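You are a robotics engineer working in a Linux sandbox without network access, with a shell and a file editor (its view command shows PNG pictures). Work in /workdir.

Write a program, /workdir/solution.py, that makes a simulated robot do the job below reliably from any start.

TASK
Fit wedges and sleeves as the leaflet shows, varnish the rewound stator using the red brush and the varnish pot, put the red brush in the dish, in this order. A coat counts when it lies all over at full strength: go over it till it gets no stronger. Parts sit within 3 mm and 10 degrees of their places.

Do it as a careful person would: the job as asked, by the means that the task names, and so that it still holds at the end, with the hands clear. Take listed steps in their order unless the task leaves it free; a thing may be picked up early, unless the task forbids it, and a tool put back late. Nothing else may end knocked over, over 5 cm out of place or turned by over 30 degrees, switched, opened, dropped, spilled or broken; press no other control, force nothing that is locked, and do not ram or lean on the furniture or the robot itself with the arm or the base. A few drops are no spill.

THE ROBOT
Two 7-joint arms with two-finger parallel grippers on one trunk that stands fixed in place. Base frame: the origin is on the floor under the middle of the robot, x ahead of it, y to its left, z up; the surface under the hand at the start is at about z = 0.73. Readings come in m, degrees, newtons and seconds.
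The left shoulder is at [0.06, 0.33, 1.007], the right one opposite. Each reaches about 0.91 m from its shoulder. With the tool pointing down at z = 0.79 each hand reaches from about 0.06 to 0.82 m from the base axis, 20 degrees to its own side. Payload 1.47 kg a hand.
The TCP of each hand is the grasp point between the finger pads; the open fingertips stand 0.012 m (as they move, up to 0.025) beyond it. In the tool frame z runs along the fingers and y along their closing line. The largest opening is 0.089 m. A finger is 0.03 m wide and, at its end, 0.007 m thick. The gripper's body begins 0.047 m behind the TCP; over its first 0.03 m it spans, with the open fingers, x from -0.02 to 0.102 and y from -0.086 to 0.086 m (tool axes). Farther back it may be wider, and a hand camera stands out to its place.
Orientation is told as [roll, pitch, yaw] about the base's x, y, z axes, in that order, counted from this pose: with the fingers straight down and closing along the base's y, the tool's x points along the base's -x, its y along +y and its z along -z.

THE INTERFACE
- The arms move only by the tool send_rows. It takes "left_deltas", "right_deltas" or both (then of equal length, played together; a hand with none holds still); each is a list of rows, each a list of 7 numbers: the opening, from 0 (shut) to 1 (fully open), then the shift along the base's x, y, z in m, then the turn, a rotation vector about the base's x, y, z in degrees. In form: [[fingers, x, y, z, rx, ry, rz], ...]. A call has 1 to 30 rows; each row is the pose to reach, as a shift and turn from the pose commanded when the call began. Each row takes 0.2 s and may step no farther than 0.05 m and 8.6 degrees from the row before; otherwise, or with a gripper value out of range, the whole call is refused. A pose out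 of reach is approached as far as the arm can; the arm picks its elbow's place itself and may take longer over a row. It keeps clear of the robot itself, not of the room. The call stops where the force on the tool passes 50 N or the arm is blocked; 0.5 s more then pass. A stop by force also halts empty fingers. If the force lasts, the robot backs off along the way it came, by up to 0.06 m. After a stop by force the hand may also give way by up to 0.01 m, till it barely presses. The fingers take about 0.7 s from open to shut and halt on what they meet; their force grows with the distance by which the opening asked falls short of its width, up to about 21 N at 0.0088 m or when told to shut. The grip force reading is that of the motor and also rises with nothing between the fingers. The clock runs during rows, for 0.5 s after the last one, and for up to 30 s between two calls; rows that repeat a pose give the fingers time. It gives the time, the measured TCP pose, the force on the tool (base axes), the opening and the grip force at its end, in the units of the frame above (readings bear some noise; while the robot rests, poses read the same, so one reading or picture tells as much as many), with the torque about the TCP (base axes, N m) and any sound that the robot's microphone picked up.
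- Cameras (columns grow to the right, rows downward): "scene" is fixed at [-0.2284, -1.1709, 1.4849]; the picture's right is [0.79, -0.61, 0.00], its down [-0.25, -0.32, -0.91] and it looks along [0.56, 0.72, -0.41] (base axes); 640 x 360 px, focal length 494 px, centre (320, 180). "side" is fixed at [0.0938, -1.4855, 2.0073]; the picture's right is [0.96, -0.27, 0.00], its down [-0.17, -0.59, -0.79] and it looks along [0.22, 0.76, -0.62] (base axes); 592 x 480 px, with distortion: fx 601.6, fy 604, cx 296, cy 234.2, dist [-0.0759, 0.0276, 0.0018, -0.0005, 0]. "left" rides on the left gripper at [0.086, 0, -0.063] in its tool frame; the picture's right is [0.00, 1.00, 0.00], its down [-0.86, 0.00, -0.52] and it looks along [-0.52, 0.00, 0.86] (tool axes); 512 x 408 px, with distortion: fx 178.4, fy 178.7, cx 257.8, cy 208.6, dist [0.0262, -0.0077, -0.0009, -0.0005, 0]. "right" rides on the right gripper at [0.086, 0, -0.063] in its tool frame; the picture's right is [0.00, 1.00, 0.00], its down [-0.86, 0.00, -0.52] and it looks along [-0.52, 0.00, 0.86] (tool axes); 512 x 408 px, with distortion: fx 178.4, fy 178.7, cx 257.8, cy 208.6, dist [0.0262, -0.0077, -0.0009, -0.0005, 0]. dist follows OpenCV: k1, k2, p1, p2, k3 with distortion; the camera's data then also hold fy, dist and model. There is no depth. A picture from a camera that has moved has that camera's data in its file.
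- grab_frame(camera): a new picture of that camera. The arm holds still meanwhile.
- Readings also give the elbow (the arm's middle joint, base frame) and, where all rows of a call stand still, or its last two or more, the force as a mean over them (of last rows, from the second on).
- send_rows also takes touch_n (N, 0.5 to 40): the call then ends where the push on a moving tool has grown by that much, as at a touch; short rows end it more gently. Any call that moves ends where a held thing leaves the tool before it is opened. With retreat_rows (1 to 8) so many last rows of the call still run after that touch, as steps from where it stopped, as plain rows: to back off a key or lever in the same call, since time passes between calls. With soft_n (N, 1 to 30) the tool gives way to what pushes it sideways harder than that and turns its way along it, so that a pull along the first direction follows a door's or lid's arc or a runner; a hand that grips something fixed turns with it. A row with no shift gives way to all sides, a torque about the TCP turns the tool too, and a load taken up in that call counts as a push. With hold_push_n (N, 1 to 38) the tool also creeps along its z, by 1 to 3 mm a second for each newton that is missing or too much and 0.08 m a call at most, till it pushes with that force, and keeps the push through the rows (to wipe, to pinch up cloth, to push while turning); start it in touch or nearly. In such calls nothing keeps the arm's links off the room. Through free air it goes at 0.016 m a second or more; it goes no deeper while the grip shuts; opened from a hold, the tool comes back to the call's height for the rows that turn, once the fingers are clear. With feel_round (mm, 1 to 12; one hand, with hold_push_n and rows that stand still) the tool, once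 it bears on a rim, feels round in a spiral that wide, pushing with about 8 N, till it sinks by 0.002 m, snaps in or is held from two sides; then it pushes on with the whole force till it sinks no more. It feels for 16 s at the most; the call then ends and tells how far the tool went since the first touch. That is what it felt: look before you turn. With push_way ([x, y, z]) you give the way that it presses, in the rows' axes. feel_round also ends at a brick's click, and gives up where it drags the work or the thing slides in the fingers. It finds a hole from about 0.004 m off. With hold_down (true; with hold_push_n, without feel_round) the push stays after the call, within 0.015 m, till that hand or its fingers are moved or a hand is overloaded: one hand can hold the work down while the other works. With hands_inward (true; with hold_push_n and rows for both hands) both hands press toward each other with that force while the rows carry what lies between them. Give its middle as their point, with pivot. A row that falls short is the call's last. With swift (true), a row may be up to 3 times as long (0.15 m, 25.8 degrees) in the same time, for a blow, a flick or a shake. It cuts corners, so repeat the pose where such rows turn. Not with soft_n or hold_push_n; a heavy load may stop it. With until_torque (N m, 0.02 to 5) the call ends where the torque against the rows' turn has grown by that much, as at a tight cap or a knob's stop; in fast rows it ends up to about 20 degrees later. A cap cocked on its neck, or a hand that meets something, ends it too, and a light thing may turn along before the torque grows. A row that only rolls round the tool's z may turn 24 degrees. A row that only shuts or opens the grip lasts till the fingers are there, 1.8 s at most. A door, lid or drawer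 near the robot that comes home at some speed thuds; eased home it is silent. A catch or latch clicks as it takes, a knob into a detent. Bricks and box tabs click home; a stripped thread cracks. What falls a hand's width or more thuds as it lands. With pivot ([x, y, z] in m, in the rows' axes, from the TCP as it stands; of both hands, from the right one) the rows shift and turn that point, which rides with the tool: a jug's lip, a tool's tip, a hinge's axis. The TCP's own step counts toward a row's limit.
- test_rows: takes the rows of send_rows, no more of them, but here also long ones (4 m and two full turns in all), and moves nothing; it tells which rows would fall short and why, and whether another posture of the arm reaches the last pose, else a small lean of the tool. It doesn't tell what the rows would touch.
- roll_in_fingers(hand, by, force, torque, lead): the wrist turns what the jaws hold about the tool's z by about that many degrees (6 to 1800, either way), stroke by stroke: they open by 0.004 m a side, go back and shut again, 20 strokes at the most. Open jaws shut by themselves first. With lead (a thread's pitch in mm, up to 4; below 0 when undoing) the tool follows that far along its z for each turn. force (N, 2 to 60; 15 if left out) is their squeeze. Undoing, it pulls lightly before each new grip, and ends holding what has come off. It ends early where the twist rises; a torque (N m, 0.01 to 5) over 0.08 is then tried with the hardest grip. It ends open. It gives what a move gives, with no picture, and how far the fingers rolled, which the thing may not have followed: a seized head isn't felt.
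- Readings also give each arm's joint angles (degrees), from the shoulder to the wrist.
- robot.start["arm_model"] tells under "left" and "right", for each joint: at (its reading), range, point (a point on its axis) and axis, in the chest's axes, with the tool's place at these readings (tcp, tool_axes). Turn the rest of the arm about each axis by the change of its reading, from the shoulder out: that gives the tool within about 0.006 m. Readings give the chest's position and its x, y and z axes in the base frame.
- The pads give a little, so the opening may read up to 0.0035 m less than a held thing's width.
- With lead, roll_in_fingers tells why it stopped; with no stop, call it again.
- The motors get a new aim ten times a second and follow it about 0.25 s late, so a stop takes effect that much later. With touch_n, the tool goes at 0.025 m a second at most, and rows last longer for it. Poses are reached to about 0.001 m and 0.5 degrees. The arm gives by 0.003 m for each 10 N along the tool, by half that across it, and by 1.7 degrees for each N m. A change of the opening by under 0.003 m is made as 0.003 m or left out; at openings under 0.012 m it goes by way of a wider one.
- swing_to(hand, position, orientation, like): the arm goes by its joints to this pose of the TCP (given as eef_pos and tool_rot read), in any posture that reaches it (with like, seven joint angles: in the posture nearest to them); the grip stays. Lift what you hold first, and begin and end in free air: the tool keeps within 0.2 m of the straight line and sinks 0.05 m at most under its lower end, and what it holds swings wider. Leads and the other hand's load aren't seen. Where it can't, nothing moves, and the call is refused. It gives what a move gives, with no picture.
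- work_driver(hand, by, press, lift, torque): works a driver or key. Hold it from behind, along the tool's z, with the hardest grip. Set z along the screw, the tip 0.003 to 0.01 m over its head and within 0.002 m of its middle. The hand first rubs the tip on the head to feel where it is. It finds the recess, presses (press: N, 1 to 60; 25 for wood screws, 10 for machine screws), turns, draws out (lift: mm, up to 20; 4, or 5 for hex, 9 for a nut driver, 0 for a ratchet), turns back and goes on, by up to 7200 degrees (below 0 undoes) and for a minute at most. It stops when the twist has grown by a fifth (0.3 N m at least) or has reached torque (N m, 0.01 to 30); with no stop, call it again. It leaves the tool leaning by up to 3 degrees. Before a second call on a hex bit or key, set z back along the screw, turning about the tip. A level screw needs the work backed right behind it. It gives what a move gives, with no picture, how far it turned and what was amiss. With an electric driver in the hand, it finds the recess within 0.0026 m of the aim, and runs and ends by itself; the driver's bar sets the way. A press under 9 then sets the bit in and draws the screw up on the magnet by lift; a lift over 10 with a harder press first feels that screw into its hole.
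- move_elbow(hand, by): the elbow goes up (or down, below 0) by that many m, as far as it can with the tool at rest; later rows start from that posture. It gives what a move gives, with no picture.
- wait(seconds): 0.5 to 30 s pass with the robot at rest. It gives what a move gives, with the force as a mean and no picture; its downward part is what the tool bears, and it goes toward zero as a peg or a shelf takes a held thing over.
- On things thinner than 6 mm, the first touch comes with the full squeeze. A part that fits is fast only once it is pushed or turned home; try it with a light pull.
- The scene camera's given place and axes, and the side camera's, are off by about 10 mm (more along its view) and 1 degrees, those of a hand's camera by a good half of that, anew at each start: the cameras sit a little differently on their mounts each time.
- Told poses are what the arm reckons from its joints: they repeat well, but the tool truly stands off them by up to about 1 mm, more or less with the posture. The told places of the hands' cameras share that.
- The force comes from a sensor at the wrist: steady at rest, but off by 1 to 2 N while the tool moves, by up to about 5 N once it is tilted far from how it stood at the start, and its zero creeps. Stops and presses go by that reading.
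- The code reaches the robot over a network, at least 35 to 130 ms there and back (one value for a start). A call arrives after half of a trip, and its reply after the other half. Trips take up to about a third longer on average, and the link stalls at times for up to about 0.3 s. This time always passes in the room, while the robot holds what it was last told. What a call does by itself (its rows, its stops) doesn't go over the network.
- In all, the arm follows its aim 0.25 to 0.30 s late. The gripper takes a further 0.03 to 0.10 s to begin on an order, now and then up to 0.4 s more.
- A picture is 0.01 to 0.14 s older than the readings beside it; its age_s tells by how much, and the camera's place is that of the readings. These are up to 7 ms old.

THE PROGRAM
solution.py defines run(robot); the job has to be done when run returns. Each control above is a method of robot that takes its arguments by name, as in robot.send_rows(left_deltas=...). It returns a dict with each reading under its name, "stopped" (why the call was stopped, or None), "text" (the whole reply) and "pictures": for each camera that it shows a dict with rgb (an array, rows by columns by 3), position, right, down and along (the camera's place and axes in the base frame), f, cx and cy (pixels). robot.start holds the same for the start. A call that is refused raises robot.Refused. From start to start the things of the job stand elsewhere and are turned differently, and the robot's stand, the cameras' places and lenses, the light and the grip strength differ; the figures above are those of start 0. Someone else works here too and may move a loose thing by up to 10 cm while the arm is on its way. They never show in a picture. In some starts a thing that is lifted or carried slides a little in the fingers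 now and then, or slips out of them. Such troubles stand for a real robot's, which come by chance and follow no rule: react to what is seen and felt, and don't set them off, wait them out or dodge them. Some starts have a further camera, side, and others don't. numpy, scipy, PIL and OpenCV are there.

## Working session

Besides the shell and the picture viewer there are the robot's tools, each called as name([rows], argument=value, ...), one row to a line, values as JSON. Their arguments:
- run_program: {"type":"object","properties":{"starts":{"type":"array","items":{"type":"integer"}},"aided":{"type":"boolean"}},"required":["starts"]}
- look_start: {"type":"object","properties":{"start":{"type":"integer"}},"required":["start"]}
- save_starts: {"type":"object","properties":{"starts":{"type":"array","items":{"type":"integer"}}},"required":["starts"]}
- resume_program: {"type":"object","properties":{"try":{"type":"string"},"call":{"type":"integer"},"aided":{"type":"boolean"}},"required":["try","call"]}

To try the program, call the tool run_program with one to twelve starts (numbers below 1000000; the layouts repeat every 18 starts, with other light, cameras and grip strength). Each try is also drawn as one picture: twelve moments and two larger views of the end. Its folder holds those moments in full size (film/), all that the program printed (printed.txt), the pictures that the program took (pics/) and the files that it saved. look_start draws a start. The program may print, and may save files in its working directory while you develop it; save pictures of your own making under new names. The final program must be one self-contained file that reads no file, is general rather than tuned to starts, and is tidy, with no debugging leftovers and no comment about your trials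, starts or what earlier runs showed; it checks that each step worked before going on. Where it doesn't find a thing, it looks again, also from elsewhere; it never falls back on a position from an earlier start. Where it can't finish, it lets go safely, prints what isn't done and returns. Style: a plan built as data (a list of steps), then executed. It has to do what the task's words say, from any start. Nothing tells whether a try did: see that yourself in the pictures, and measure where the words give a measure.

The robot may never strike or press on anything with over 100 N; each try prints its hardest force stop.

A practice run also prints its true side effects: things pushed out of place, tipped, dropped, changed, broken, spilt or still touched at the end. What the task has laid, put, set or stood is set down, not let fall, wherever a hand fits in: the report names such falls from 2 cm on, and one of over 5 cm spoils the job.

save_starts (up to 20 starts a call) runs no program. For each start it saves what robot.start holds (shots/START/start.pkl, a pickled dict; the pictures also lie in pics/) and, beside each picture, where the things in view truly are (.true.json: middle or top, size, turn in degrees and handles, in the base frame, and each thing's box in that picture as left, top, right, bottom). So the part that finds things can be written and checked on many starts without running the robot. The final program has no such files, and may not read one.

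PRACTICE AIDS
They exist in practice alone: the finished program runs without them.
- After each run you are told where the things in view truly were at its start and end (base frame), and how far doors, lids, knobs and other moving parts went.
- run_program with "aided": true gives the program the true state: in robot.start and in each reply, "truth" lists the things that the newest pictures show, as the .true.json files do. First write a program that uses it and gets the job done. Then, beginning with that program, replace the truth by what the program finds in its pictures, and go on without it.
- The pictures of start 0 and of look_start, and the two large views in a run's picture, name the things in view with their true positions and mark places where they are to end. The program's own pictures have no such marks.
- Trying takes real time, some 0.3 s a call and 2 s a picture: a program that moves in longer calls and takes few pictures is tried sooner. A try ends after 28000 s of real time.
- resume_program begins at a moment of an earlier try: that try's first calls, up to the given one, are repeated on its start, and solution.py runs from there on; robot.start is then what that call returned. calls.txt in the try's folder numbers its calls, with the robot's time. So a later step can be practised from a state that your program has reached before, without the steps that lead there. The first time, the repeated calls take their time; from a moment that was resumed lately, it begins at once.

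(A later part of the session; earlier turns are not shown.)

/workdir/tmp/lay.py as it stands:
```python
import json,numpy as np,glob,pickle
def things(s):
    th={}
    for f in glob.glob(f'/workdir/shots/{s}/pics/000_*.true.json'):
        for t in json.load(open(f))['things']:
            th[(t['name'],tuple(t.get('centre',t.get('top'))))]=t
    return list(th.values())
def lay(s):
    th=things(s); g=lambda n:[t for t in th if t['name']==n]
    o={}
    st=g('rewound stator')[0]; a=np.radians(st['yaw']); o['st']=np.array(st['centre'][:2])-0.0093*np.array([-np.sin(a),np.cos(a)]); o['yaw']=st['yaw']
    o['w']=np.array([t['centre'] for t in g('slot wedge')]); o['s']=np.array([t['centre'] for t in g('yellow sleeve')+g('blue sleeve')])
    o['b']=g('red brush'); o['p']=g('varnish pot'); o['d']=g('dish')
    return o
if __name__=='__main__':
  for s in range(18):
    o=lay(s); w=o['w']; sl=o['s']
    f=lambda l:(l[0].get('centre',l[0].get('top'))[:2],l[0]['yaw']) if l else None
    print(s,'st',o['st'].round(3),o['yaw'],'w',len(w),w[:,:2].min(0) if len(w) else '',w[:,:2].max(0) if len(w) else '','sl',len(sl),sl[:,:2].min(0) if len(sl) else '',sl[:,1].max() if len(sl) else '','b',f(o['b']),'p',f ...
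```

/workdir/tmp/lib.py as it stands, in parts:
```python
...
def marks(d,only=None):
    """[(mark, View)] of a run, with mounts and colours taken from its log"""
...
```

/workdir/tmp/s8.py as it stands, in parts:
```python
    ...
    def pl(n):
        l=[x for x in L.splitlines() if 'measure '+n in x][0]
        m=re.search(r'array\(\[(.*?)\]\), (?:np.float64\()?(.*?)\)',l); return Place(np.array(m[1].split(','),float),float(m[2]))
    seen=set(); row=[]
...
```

run_program(starts=[1,4,7,10,14,17], aided=true)

```text
start 1: the program ran to its end; ended at 472 s after 368 calls; force stops 0; side effects: none; picture: runs/034_start1/film.png
truly, at the start (base frame, m): slot wedge middle [0.592, 0.231, 0.768], turned 0.0 degrees; slot wedge middle [0.592, 0.195, 0.768], turned 0.0 degrees; slot wedge middle [0.592, 0.159, 0.768], turned 0.0 degrees; slot wedge middle [0.638, 0.231, 0.768], turned 0.0 degrees; slot wedge middle [0.638, 0.195, 0.768], turned 0.0 degrees; slot wedge middle [0.638, 0.159, 0.768], turned 0.0 degrees; slot wedge middle [0.678, 0.231, 0.768], turned 0.0 degrees; slot wedge middle [0.678, 0.195, 0.768], turned 0.0 degrees; slot wedge middle [0.672, 0.159, 0.768], turned 0.0 degrees; yellow sleeve middle [0.5, 0.249, 0.761], turned -90.0 degrees; blue sleeve middle [0.5, 0.177, 0.761], turned -90.0 degrees; yellow sleeve middle [0.5, 0.213, 0.761], turned -90.0 degrees; blue sleeve middle [0.5, 0.141, 0.761], turned -90.0 degrees; red brush middle [0.62, -0.243, 0.737], turned -168.0 degrees; rewound stator middle [0.54, -0.022, 0.812], turned 148.0 degrees; varnish pot middle [0.83, -0.222, 0.761], turned 171.0 degrees
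truly, at the end (base frame, m): slot wedge middle [0.592, 0.231, 0.768], turned 0.0 degrees; slot wedge middle [0.592, 0.195, 0.768], turned 0.0 degrees; slot wedge middle [0.638, 0.231, 0.768], turned 0.0 degrees; slot wedge middle [0.638, 0.195, 0.768], turned 0.0 degrees; slot wedge middle [0.638, 0.159, 0.768], turned 0.0 degrees; slot wedge middle [0.678, 0.231, 0.768], turned 0.0 degrees; slot wedge middle [0.501, 0.013, 0.795], turned 150.0 degrees; yellow sleeve middle [0.459, 0.235, 0.734], turned -77.0 degrees; blue sleeve middle [0.5, 0.177, 0.761], turned -90.0 degrees; yellow sleeve middle [0.5, 0.213, 0.761], turned -90.0 degrees; blue sleeve middle [0.5, 0.141, 0.761], turned -90.0 degrees; red brush middle [0.62, -0.243, 0.737], turned -168.0 degrees; rewound stator middle [0.54, -0.022, 0.812], turned 148.0 degrees; varnish pot middle [0.83, -0.222, 0.761], turned 171.0 degrees; dish top [0.642, -0.426, 0.734], turned -64.0 degrees
fit wedge 1: the wedge has left the fingers
fit yellow sleeve 1: the yellow sleeve has left the fingers
fit yellow sleeve 1: the yellow sleeve is not in the fingers

start 4: the program ran to its end; ended at 471 s after 372 calls; force stops 0; side effects: none; picture: runs/034_start4/film.png
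truly, at the start (base frame, m): slot wedge middle [0.542, 0.331, 0.768], turned 0.0 degrees; slot wedge middle [0.542, 0.295, 0.768], turned 0.0 degrees; slot wedge middle [0.542, 0.259, 0.768], turned 0.0 degrees; slot wedge middle [0.588, 0.331, 0.768], turned 0.0 degrees; slot wedge middle [0.588, 0.295, 0.768], turned 0.0 degrees; slot wedge middle [0.588, 0.259, 0.768], turned 0.0 degrees; slot wedge middle [0.628, 0.331, 0.768], turned 0.0 degrees; slot wedge middle [0.628, 0.295, 0.768], turned 0.0 degrees; slot wedge middle [0.622, 0.259, 0.768], turned 0.0 degrees; yellow sleeve middle [0.45, 0.349, 0.761], turned -90.0 degrees; blue sleeve middle [0.45, 0.277, 0.761], turned -90.0 degrees; yellow sleeve middle [0.45, 0.313, 0.761], turned -90.0 degrees; blue sleeve middle [0.45, 0.241, 0.761], turned -90.0 degrees; red brush middle [0.424, -0.267, 0.737], turned 124.0 degrees; rewound stator middle [0.449, 0.088, 0.812], turned -170.0 degrees; varnish pot middle [0.646, -0.138, 0.761], turned -59.0 degrees
truly, at the end (base frame, m): slot wedge middle [0.542, 0.331, 0.768], turned 0.0 degrees; slot wedge middle [0.542, 0.295, 0.768], turned 0.0 degrees; slot wedge middle [0.542, 0.259, 0.768], turned 0.0 degrees; slot wedge middle [0.588, 0.331, 0.768], turned 0.0 degrees; slot wedge middle [0.588, 0.295, 0.768], turned 0.0 degrees; slot wedge middle [0.588, 0.259, 0.768], turned 0.0 degrees; slot wedge middle [0.396, 0.089, 0.795], turned -167.0 degrees; slot wedge middle [0.628, 0.295, 0.768], turned 0.0 degrees; slot wedge middle [0.622, 0.259, 0.768], turned 0.0 degrees; yellow sleeve middle [0.45, 0.349, 0.761], turned -90.0 degrees; blue sleeve middle [0.45, 0.277, 0.761], turned -90.0 degrees; yellow sleeve middle [0.399, 0.319, 0.734], turned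 -107.0 degrees; blue sleeve middle [0.45, 0.241, 0.761], turned -90.0 degrees; red brush middle [0.424, -0.267, 0.737], turned 124.0 degrees; rewound stator middle [0.449, 0.088, 0.812], turned -170.0 degrees; varnish pot middle [0.646, -0.138, 0.761], turned -59.0 degrees
fit wedge 1: the wedge has left the fingers
fit yellow sleeve 1: the yellow sleeve has left the fingers
fit yellow sleeve 1: the yellow sleeve is not in the fingers

start 7: the program ran to its end; ended at 403 s after 313 calls; force stops 0; side effects: none; picture: runs/034_start7/film.png
truly, at the start (base frame, m): slot wedge middle [0.542, 0.331, 0.768], turned 0.0 degrees; slot wedge middle [0.542, 0.295, 0.768], turned 0.0 degrees; slot wedge middle [0.542, 0.259, 0.768], turned 0.0 degrees; slot wedge middle [0.588, 0.331, 0.768], turned 0.0 degrees; slot wedge middle [0.588, 0.295, 0.768], turned 0.0 degrees; slot wedge middle [0.588, 0.259, 0.768], turned 0.0 degrees; slot wedge middle [0.628, 0.331, 0.768], turned 0.0 degrees; slot wedge middle [0.628, 0.295, 0.768], turned 0.0 degrees; slot wedge middle [0.622, 0.259, 0.768], turned 0.0 degrees; yellow sleeve middle [0.45, 0.349, 0.761], turned -90.0 degrees; blue sleeve middle [0.45, 0.277, 0.761], turned -90.0 degrees; yellow sleeve middle [0.45, 0.313, 0.761], turned -90.0 degrees; blue sleeve middle [0.45, 0.241, 0.761], turned -90.0 degrees; red brush middle [0.521, -0.087, 0.737], turned -177.0 degrees; rewound stator middle [0.525, 0.076, 0.812], turned -95.0 degrees; varnish pot middle [0.716, -0.191, 0.761], turned -44.0 degrees
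truly, at the end (base frame, m): slot wedge middle [0.542, 0.331, 0.768], turned 0.0 degrees; slot wedge middle [0.542, 0.295, 0.768], turned 0.0 degrees; slot wedge middle [0.542, 0.259, 0.768], turned 0.0 degrees; slot wedge middle [0.588, 0.331, 0.768], turned 0.0 degrees; slot wedge middle [0.588, 0.295, 0.768], turned 0.0 degrees; slot wedge middle [0.588, 0.259, 0.768], turned 0.0 degrees; slot wedge middle [0.628, 0.331, 0.768], turned 0.0 degrees; slot wedge middle [0.628, 0.295, 0.768], turned 0.0 degrees; slot wedge middle [0.622, 0.259, 0.768], turned 0.0 degrees; yellow sleeve middle [0.403, 0.337, 0.734], turned -76.0 degrees; blue sleeve middle [0.45, 0.277, 0.761], turned -90.0 degrees; yellow sleeve middle [0.45, 0.313, 0.761], turned -90.0 degrees; blue sleeve middle [0.45, 0.241, 0.761], turned -90.0 degrees; red brush middle [0.521, -0.087, 0.737], turned -177.0 degrees; rewound stator middle [0.525, 0.076, 0.812], turned -95.0 degrees; varnish pot middle [0.716, -0.191, 0.761], turned -44.0 degrees
fit wedge 1: the wedge is not where it was
fit wedge 1: the wedge is not where it was
fit yellow sleeve 1: the yellow sleeve has left the fingers
fit yellow sleeve 1: the yellow sleeve is not in the fingers

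start 10: the program ran to its end; ended at 476 s after 366 calls; force stops 0; side effects: none; picture: runs/034_start10/film.png
truly, at the start (base frame, m): slot wedge middle [0.538, 0.181, 0.768], turned 0.0 degrees; slot wedge middle [0.538, 0.145, 0.768], turned 0.0 degrees; slot wedge middle [0.538, 0.109, 0.768], turned 0.0 degrees; slot wedge middle [0.578, 0.181, 0.768], turned 0.0 degrees; slot wedge middle [0.578, 0.145, 0.768], turned 0.0 degrees; yellow sleeve middle [0.4, 0.199, 0.761], turned -90.0 degrees; blue sleeve middle [0.4, 0.127, 0.761], turned -90.0 degrees; yellow sleeve middle [0.4, 0.163, 0.761], turned -90.0 degrees; blue sleeve middle [0.4, 0.091, 0.761], turned -90.0 degrees; red brush middle [0.423, -0.272, 0.737], turned -8.0 degrees; rewound stator middle [0.577, -0.068, 0.812], turned 107.0 degrees; varnish pot middle [0.587, -0.27, 0.761], turned -166.0 degrees; dish top [0.54, -0.412, 0.734], turned -75.0 degrees
truly, at the end (base frame, m): slot wedge middle [0.492, 0.181, 0.768], turned 0.0 degrees; slot wedge middle [0.492, 0.145, 0.768], turned 0.0 degrees; slot wedge middle [0.563, 0.27, 0.733], turned -1.0 degrees; slot wedge middle [0.538, 0.181, 0.768], turned 0.0 degrees; slot wedge middle [0.538, 0.145, 0.768], turned 0.0 degrees; slot wedge middle [0.538, 0.109, 0.768], turned 0.0 degrees; slot wedge middle [0.578, 0.181, 0.768], turned 0.0 degrees; slot wedge middle [0.578, 0.145, 0.768], turned 0.0 degrees; slot wedge middle [0.572, 0.109, 0.768], turned 0.0 degrees; yellow sleeve middle [0.49, -0.008, 0.856], turned -178.0 degrees; blue sleeve middle [0.4, 0.127, 0.761], turned -90.0 degrees; yellow sleeve middle [0.312, 0.185, 0.734], turned 6.0 degrees; blue sleeve middle [0.4, 0.091, 0.761], turned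 -90.0 degrees; red brush middle [0.423, -0.272, 0.737], turned -8.0 degrees; rewound stator middle [0.577, -0.068, 0.812], turned 107.0 degrees; varnish pot middle [0.587, -0.27, 0.761], turned -166.0 degrees
fit wedge 1: the wedge has left the fingers
fit wedge 1: the wedge is not in the fingers
fit yellow sleeve 1: the yellow sleeve has left the fingers

start 14: the program ran to its end; ended at 545 s after 424 calls; force stops 0; side effects: none; picture: runs/034_start14/film.png
truly, at the start (base frame, m): slot wedge middle [0.492, 0.181, 0.768], turned 0.0 degrees; slot wedge middle [0.492, 0.145, 0.768], turned 0.0 degrees; slot wedge middle [0.492, 0.109, 0.768], turned 0.0 degrees; slot wedge middle [0.538, 0.181, 0.768], turned 0.0 degrees; slot wedge middle [0.538, 0.145, 0.768], turned 0.0 degrees; slot wedge middle [0.538, 0.109, 0.768], turned 0.0 degrees; slot wedge middle [0.578, 0.181, 0.768], turned 0.0 degrees; slot wedge middle [0.578, 0.145, 0.768], turned 0.0 degrees; slot wedge middle [0.572, 0.109, 0.768], turned 0.0 degrees; yellow sleeve middle [0.4, 0.199, 0.761], turned -90.0 degrees; blue sleeve middle [0.4, 0.127, 0.761], turned -90.0 degrees; yellow sleeve middle [0.4, 0.163, 0.761], turned -90.0 degrees; blue sleeve middle [0.4, 0.091, 0.761], turned -90.0 degrees; red brush middle [0.409, -0.333, 0.737], turned -152.0 degrees; rewound stator middle [0.589, -0.068, 0.812], turned 118.0 degrees; varnish pot middle [0.584, -0.288, 0.761], turned 106.0 degrees
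truly, at the end (base frame, m): slot wedge middle [0.492, 0.181, 0.768], turned 0.0 degrees; slot wedge middle [0.492, 0.145, 0.768], turned 0.0 degrees; slot wedge middle [0.57, 0.261, 0.733], turned 4.0 degrees; slot wedge middle [0.538, 0.181, 0.768], turned 0.0 degrees; slot wedge middle [0.538, 0.145, 0.768], turned 0.0 degrees; slot wedge middle [0.538, 0.109, 0.768], turned 0.0 degrees; slot wedge middle [0.578, 0.181, 0.768], turned 0.0 degrees; slot wedge middle [0.578, 0.145, 0.768], turned 0.0 degrees; slot wedge middle [0.572, 0.109, 0.768], turned 0.0 degrees; yellow sleeve middle [0.454, -0.026, 0.737], turned -114.0 degrees; blue sleeve middle [0.4, 0.127, 0.761], turned -90.0 degrees; yellow sleeve middle [0.4, 0.163, 0.761], turned -90.0 degrees; blue sleeve middle [0.4, 0.091, 0.761], turned -90.0 degrees; red brush middle [0.409, -0.333, 0.737], turned -152.0 degrees; rewound stator middle [0.589, -0.067, 0.812], turned 118.0 degrees; varnish pot middle [0.584, -0.288, 0.761], turned 106.0 degrees
fit wedge 1: the wedge has left the fingers
fit wedge 1: the wedge is not in the fingers
fit yellow sleeve 1: the yellow sleeve has left the fingers
fit yellow sleeve 1: the yellow sleeve is not in its seat

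start 17: the program ran to its end; ended at 516 s after 407 calls; force stops 0; side effects: none; picture: runs/034_start17/film.png
truly, at the start (base frame, m): slot wedge middle [0.638, 0.231, 0.768], turned 0.0 degrees; slot wedge middle [0.638, 0.195, 0.768], turned 0.0 degrees; slot wedge middle [0.638, 0.159, 0.768], turned 0.0 degrees; slot wedge middle [0.678, 0.231, 0.768], turned 0.0 degrees; slot wedge middle [0.678, 0.195, 0.768], turned 0.0 degrees; yellow sleeve middle [0.5, 0.249, 0.761], turned -90.0 degrees; blue sleeve middle [0.5, 0.177, 0.761], turned -90.0 degrees; yellow sleeve middle [0.5, 0.213, 0.761], turned -90.0 degrees; blue sleeve middle [0.5, 0.141, 0.761], turned -90.0 degrees; red brush middle [0.548, -0.274, 0.737], turned -153.0 degrees; rewound stator middle [0.661, -0.004, 0.812], turned -2.0 degrees; varnish pot middle [0.707, -0.26, 0.761], turned -170.0 degrees; dish top [0.644, -0.427, 0.734], turned -69.0 degrees
truly, at the end (base frame, m): slot wedge middle [0.592, 0.231, 0.768], turned 0.0 degrees; slot wedge middle [0.592, 0.195, 0.768], turned 0.0 degrees; slot wedge middle [0.592, 0.159, 0.768], turned 0.0 degrees; slot wedge middle [0.638, 0.231, 0.768], turned 0.0 degrees; slot wedge middle [0.638, 0.195, 0.768], turned 0.0 degrees; slot wedge middle [0.638, 0.159, 0.768], turned 0.0 degrees; slot wedge middle [0.678, 0.231, 0.768], turned 0.0 degrees; slot wedge middle [0.713, -0.015, 0.795], turned 177.0 degrees; slot wedge middle [0.672, 0.159, 0.768], turned 0.0 degrees; yellow sleeve middle [0.747, 0.059, 0.856], turned -126.0 degrees; blue sleeve middle [0.5, 0.177, 0.761], turned -90.0 degrees; yellow sleeve middle [0.5, 0.213, 0.761], turned -90.0 degrees; blue sleeve middle [0.5, 0.141, 0.761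], turned -90.0 degrees; red brush middle [0.548, -0.274, 0.737], turned -153.0 degrees; rewound stator middle [0.661, -0.004, 0.812], turned -1.0 degrees; varnish pot middle [0.707, -0.26, 0.761], turned -170.0 degrees
fit wedge 1: the wedge has left the fingers
fit yellow sleeve 1: the yellow sleeve has left the fingers
```

```bash
cd /workdir; for s in 1 4 7 10 14 17; do echo == $s; sed -e 's/np.float64//g' runs/034_start$s/log.txt | awk '/DROP/{t=1} t; /STEP/{t=0}' | grep -E 'DROP|wipe|tip|touch|STEP|TROUBLE|fitted|rods' | grep -v 'has left the f' | cut -c1-130 | head -24; done
```

```text
== 1
109 DROP [([0.635, 0.305, 0.731], 90)]
186 wipe 0.8 -70 true centre off [-0.3  0.2  1.1] tilt 90
197 wiped [0.  0.1 0.6] true centre off [-1.  -0.4 -1.1] tilt 132
211 tip wedge 0.006 20.0 [-2.6 -0.  -0.9] true centre off [-0.9  0.2 -1.7] tilt 158
228 fitted 0.95
228 STEP fit wedge 1 True
288 DROP [([0.459, 0.235, 0.734], 90)]
357 TROUBLE fit yellow sleeve 1 the yellow sleeve is not in the fingers
357 STEP fit yellow sleeve 1 False
== 4
109 DROP [([0.574, 0.426, 0.731], 90)]
188 wipe 0.59 -95 true centre off [ 1.1  0.5 -0. ] tilt 90
199 wiped [-1.  -1.4  1.2] true centre off [-0.1  0.1 -1.7] tilt 135
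213 tip wedge 0.006 20.0 [-4.7 -0.  -1.7] true centre off [-0.9  0.3 -2.4] tilt 155
221 touch 16.3 [ 0.2 -0.9 -0.3]
231 fitted 1.06
231 STEP fit wedge 1 True
291 DROP [([0.399, 0.319, 0.734], 90)]
362 TROUBLE fit yellow sleeve 1 the yellow sleeve is not in the fingers
362 STEP fit yellow sleeve 1 False
== 7
234 DROP [([0.403, 0.337, 0.734], 90)]
303 TROUBLE fit yellow sleeve 1 the yellow sleeve is not in the fingers
303 STEP fit yellow sleeve 1 False
== 10
113 DROP [([0.564, 0.27, 0.733], 90)]
184 TROUBLE fit wedge 1 the wedge is not in the fingers
184 STEP fit wedge 1 False
255 DROP [([0.312, 0.185, 0.734], 90)]
320 rods yellow sleeve [1.65, 1.11]
320 rods blue sleeve [2.18, 2.07]
340 tip yellow sleeve 0.008 20 [-0.7 -0.  -0.2] true centre off [0.6 0.1 0.3] tilt 20
357 fitted 0.59
357 STEP fit yellow sleeve 1 True
== 14
113 DROP [([0.569, 0.26, 0.733], 90)]
184 TROUBLE fit wedge 1 the wedge is not in the fingers
184 STEP fit wedge 1 False
255 DROP [([0.347, 0.216, 0.734], 90)]
333 wipe 0.98 -70 true centre off [-0.9 -0.2  0.7] tilt 90
343 wiped [1.  1.1 0.3] true centre off [-5.4 -0.2 -8.2] tilt 118
357 tip yellow sleeve 0.008 20.0 [-5.2 -0.  -1.9] true centre off [-5.2  0.2 -8.1] tilt 172
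367 touch 5.9 [ 0.  -0.4  0.2]
377 tip yellow sleeve 0.008 20.0 [-0.1 -0.  -0. ] true centre off [ 0.7 -0.3 -5.9] tilt 172
387 touch 23.8 [ 0.9 -1.2  0.8]
400 touch 33.0 [-1.  -2.   0.8]
410 fitted -0.14
413 fitted 0.27
413 TROUBLE fit yellow sleeve 1 the yellow sleeve is not in its seat
413 STEP fit yellow sleeve 1 False
== 17
113 DROP [([0.623, 0.321, 0.731], 90)]
190 wipe 1.07 70 true centre off [-1.2 -0.7  0.2] tilt 90
201 wiped [2.3 1.3 1.7] true centre off [-0.5  0.8 -1. ] tilt 134
215 tip wedge 0.006 20.0 [-3.7 -0.  -1.4] true centre off [-1.3 -0.2 -2.1] tilt 156
226 touch 16.5 [ 0.1 -0.9  0.3]
235 fitted 0.9
235 STEP fit wedge 1 True
297 DROP []
361 rods yellow sleeve [1.49, 1.4]
361 rods blue sleeve [2.34, 1.93]
379 tip yellow sleeve 0.008 20 [3.5 0.  1.3] true centre off [-2.1 -1.8  9.1] tilt 20
398 fitted 0.66
398 STEP fit yellow sleeve 1 True
```

```bash
cd /workdir; for s in 1 4 7 10 14; do echo == $s; sed -e 's/np.float64//g' runs/034_start$s/log.txt | grep -B4 'not in the fingers' | grep -v 'fallen \[' | cut -c1-150; done; head -12 runs/034_start7/log.txt | cut -c1-200;  grep 'fallen' runs/034_start10/log.txt | tail -3 | cut -c1-300; cd tmp;  cat > k11.py <<'E'
from lib import *
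M,st,log=marks('../runs/034_start7',('pre',))
ims=[cv2.resize(v.p['rgb'][120:408,110:400],None,fx=1.8,fy=1.8,interpolation=cv2.INTER_CUBIC) for m,v in M[:3]]
cv2.imwrite('v2.png',np.hstack(ims)[...,::-1])
E
python k11.py
```

```text
== 1
344 fallen 0.8900216290945333 Place(centre=array([0.46076623, 0.23573213, 0.7385    ]), yaw=(13.015407622788988))
347 fallen 0.9073754766354292 Place(centre=array([0.46047604, 0.23556206, 0.7385    ]), yaw=(12.99895080467753))
355 floor [-5.28603024e-04  8.60580725e-05  1.01000000e-02] [-0.3  0.1  2.9]
356 gap 0.0
357 TROUBLE fit yellow sleeve 1 the yellow sleeve is not in the fingers
== 4
347 fallen 0.8935096235335059 Place(centre=array([0.39891735, 0.31868006, 0.7385    ]), yaw=(161.8068581983523))
350 fallen 0.9016179145231902 Place(centre=array([0.3985613, 0.3184462, 0.7385   ]), yaw=(161.87932043720392))
360 floor [0.00068597 0.0003416  0.0098    ] [-0.6 -0.3  2.4]
361 gap 0.0
362 TROUBLE fit yellow sleeve 1 the yellow sleeve is not in the fingers
== 7
291 fallen 0.8984134132515155 Place(centre=array([0.40391324, 0.33672907, 0.7385    ]), yaw=(14.025168873802041))
294 fallen 0.9082328149567076 Place(centre=array([0.40345029, 0.33691523, 0.7385    ]), yaw=(14.071455060227363))
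301 floor [ 0.00027023 -0.00067067  0.0104    ] [1.8 1.3 2.6]
302 gap 0.0
303 TROUBLE fit yellow sleeve 1 the yellow sleeve is not in the fingers
== 10
171 fallen 0.8472462465877322 Place(centre=array([0.56373613, 0.26955312, 0.7335    ]), yaw=(88.71728001840376))
174 fallen 0.856575088621974 Place(centre=array([0.56384929, 0.26971176, 0.7335    ]), yaw=(88.89755040669077))
182 floor [-1.14344727e-05  6.44992526e-04  6.00000000e-04] [-0.2 -0.3  2.6]
183 gap 0.0029
184 TROUBLE fit wedge 1 the wedge is not in the fingers
== 14
171 fallen 0.8258626822745541 Place(centre=array([0.57014098, 0.25894864, 0.7335    ]), yaw=(93.9871709323001))
174 fallen 0.849154922981411 Place(centre=array([0.56999201, 0.25966805, 0.7335    ]), yaw=(94.08132808946809))
182 floor [0.0005582  0.00024742 0.0004    ] [0.  0.6 2.7]
183 gap 0.0027
184 TROUBLE fit wedge 1 the wedge is not in the fingers
10 STEP take the right hand aside True
19 STEP take the left hand aside True
48 stator left [0.5165 0.0771 0.8199] 264.2 [-2.7  0.6 -6.1 -1.7  6.9  1.1] [14, 18, 15, 18, 18] 0.07
48 STEP find the stator True
95 rods wedge [2.79]
95 --- wedge 0 score 0.68
99 TROUBLE fit wedge 1 the wedge is not where it was
158 rods wedge [2.84]
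158 --- wedge 0 score 0.68
162 TROUBLE fit wedge 1 the wedge is not where it was
162 STEP fit wedge 1 False
219 rods yellow sleeve [1.65, 1.52]
171 fallen 0.8472462465877322 Place(centre=array([0.56373613, 0.26955312, 0.7335    ]), yaw=np.float64(88.71728001840376))
174 fallen 0.856575088621974 Place(centre=array([0.56384929, 0.26971176, 0.7335    ]), yaw=np.float64(88.89755040669077))
307 fallen [([0.31, 0.211], 0.22), ([0.314, 0.175], 0.64), ([0.496, -0.194], 0.21), ([0.464, -0.186], 0.15), ([0.755, 0.082], 0.09), ([0.638, 0.55], 0.1), ([0.592, 0.552], 0.08), ([0.756, 0.078], 0.09), ([0.829, -0.001], 0.69)]
```

View /workdir/tmp/v2.png

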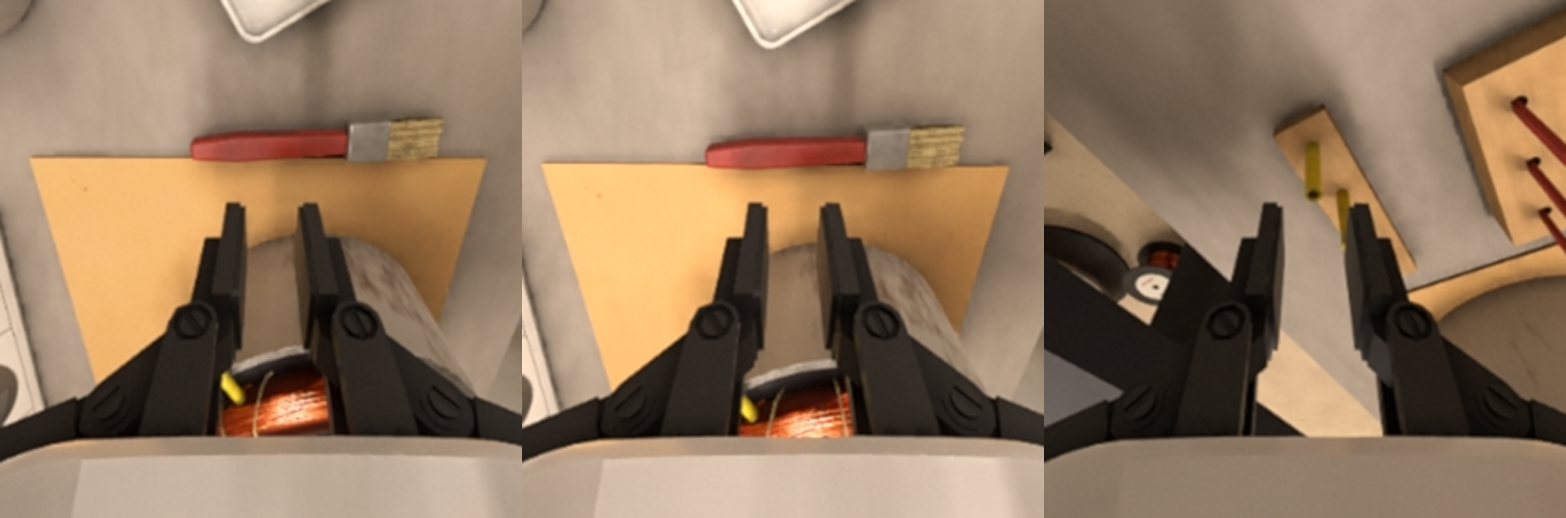

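```bash
cd /workdir; ls; wc -l src/*
```

```text
__pycache__
b.sh
old
pics
runs
shots
solution.py
src
start0
tmp
  349 src/a_base.py
  241 src/b_stator.py
  148 src/c_rods.py
  114 src/d_things.py
   50 src/dev.py
   94 src/e_work.py
  341 src/f_fit.py
  297 src/g_paint.py
   56 src/h_plan.py
   30 src/x_drop.py
 1720 total
```

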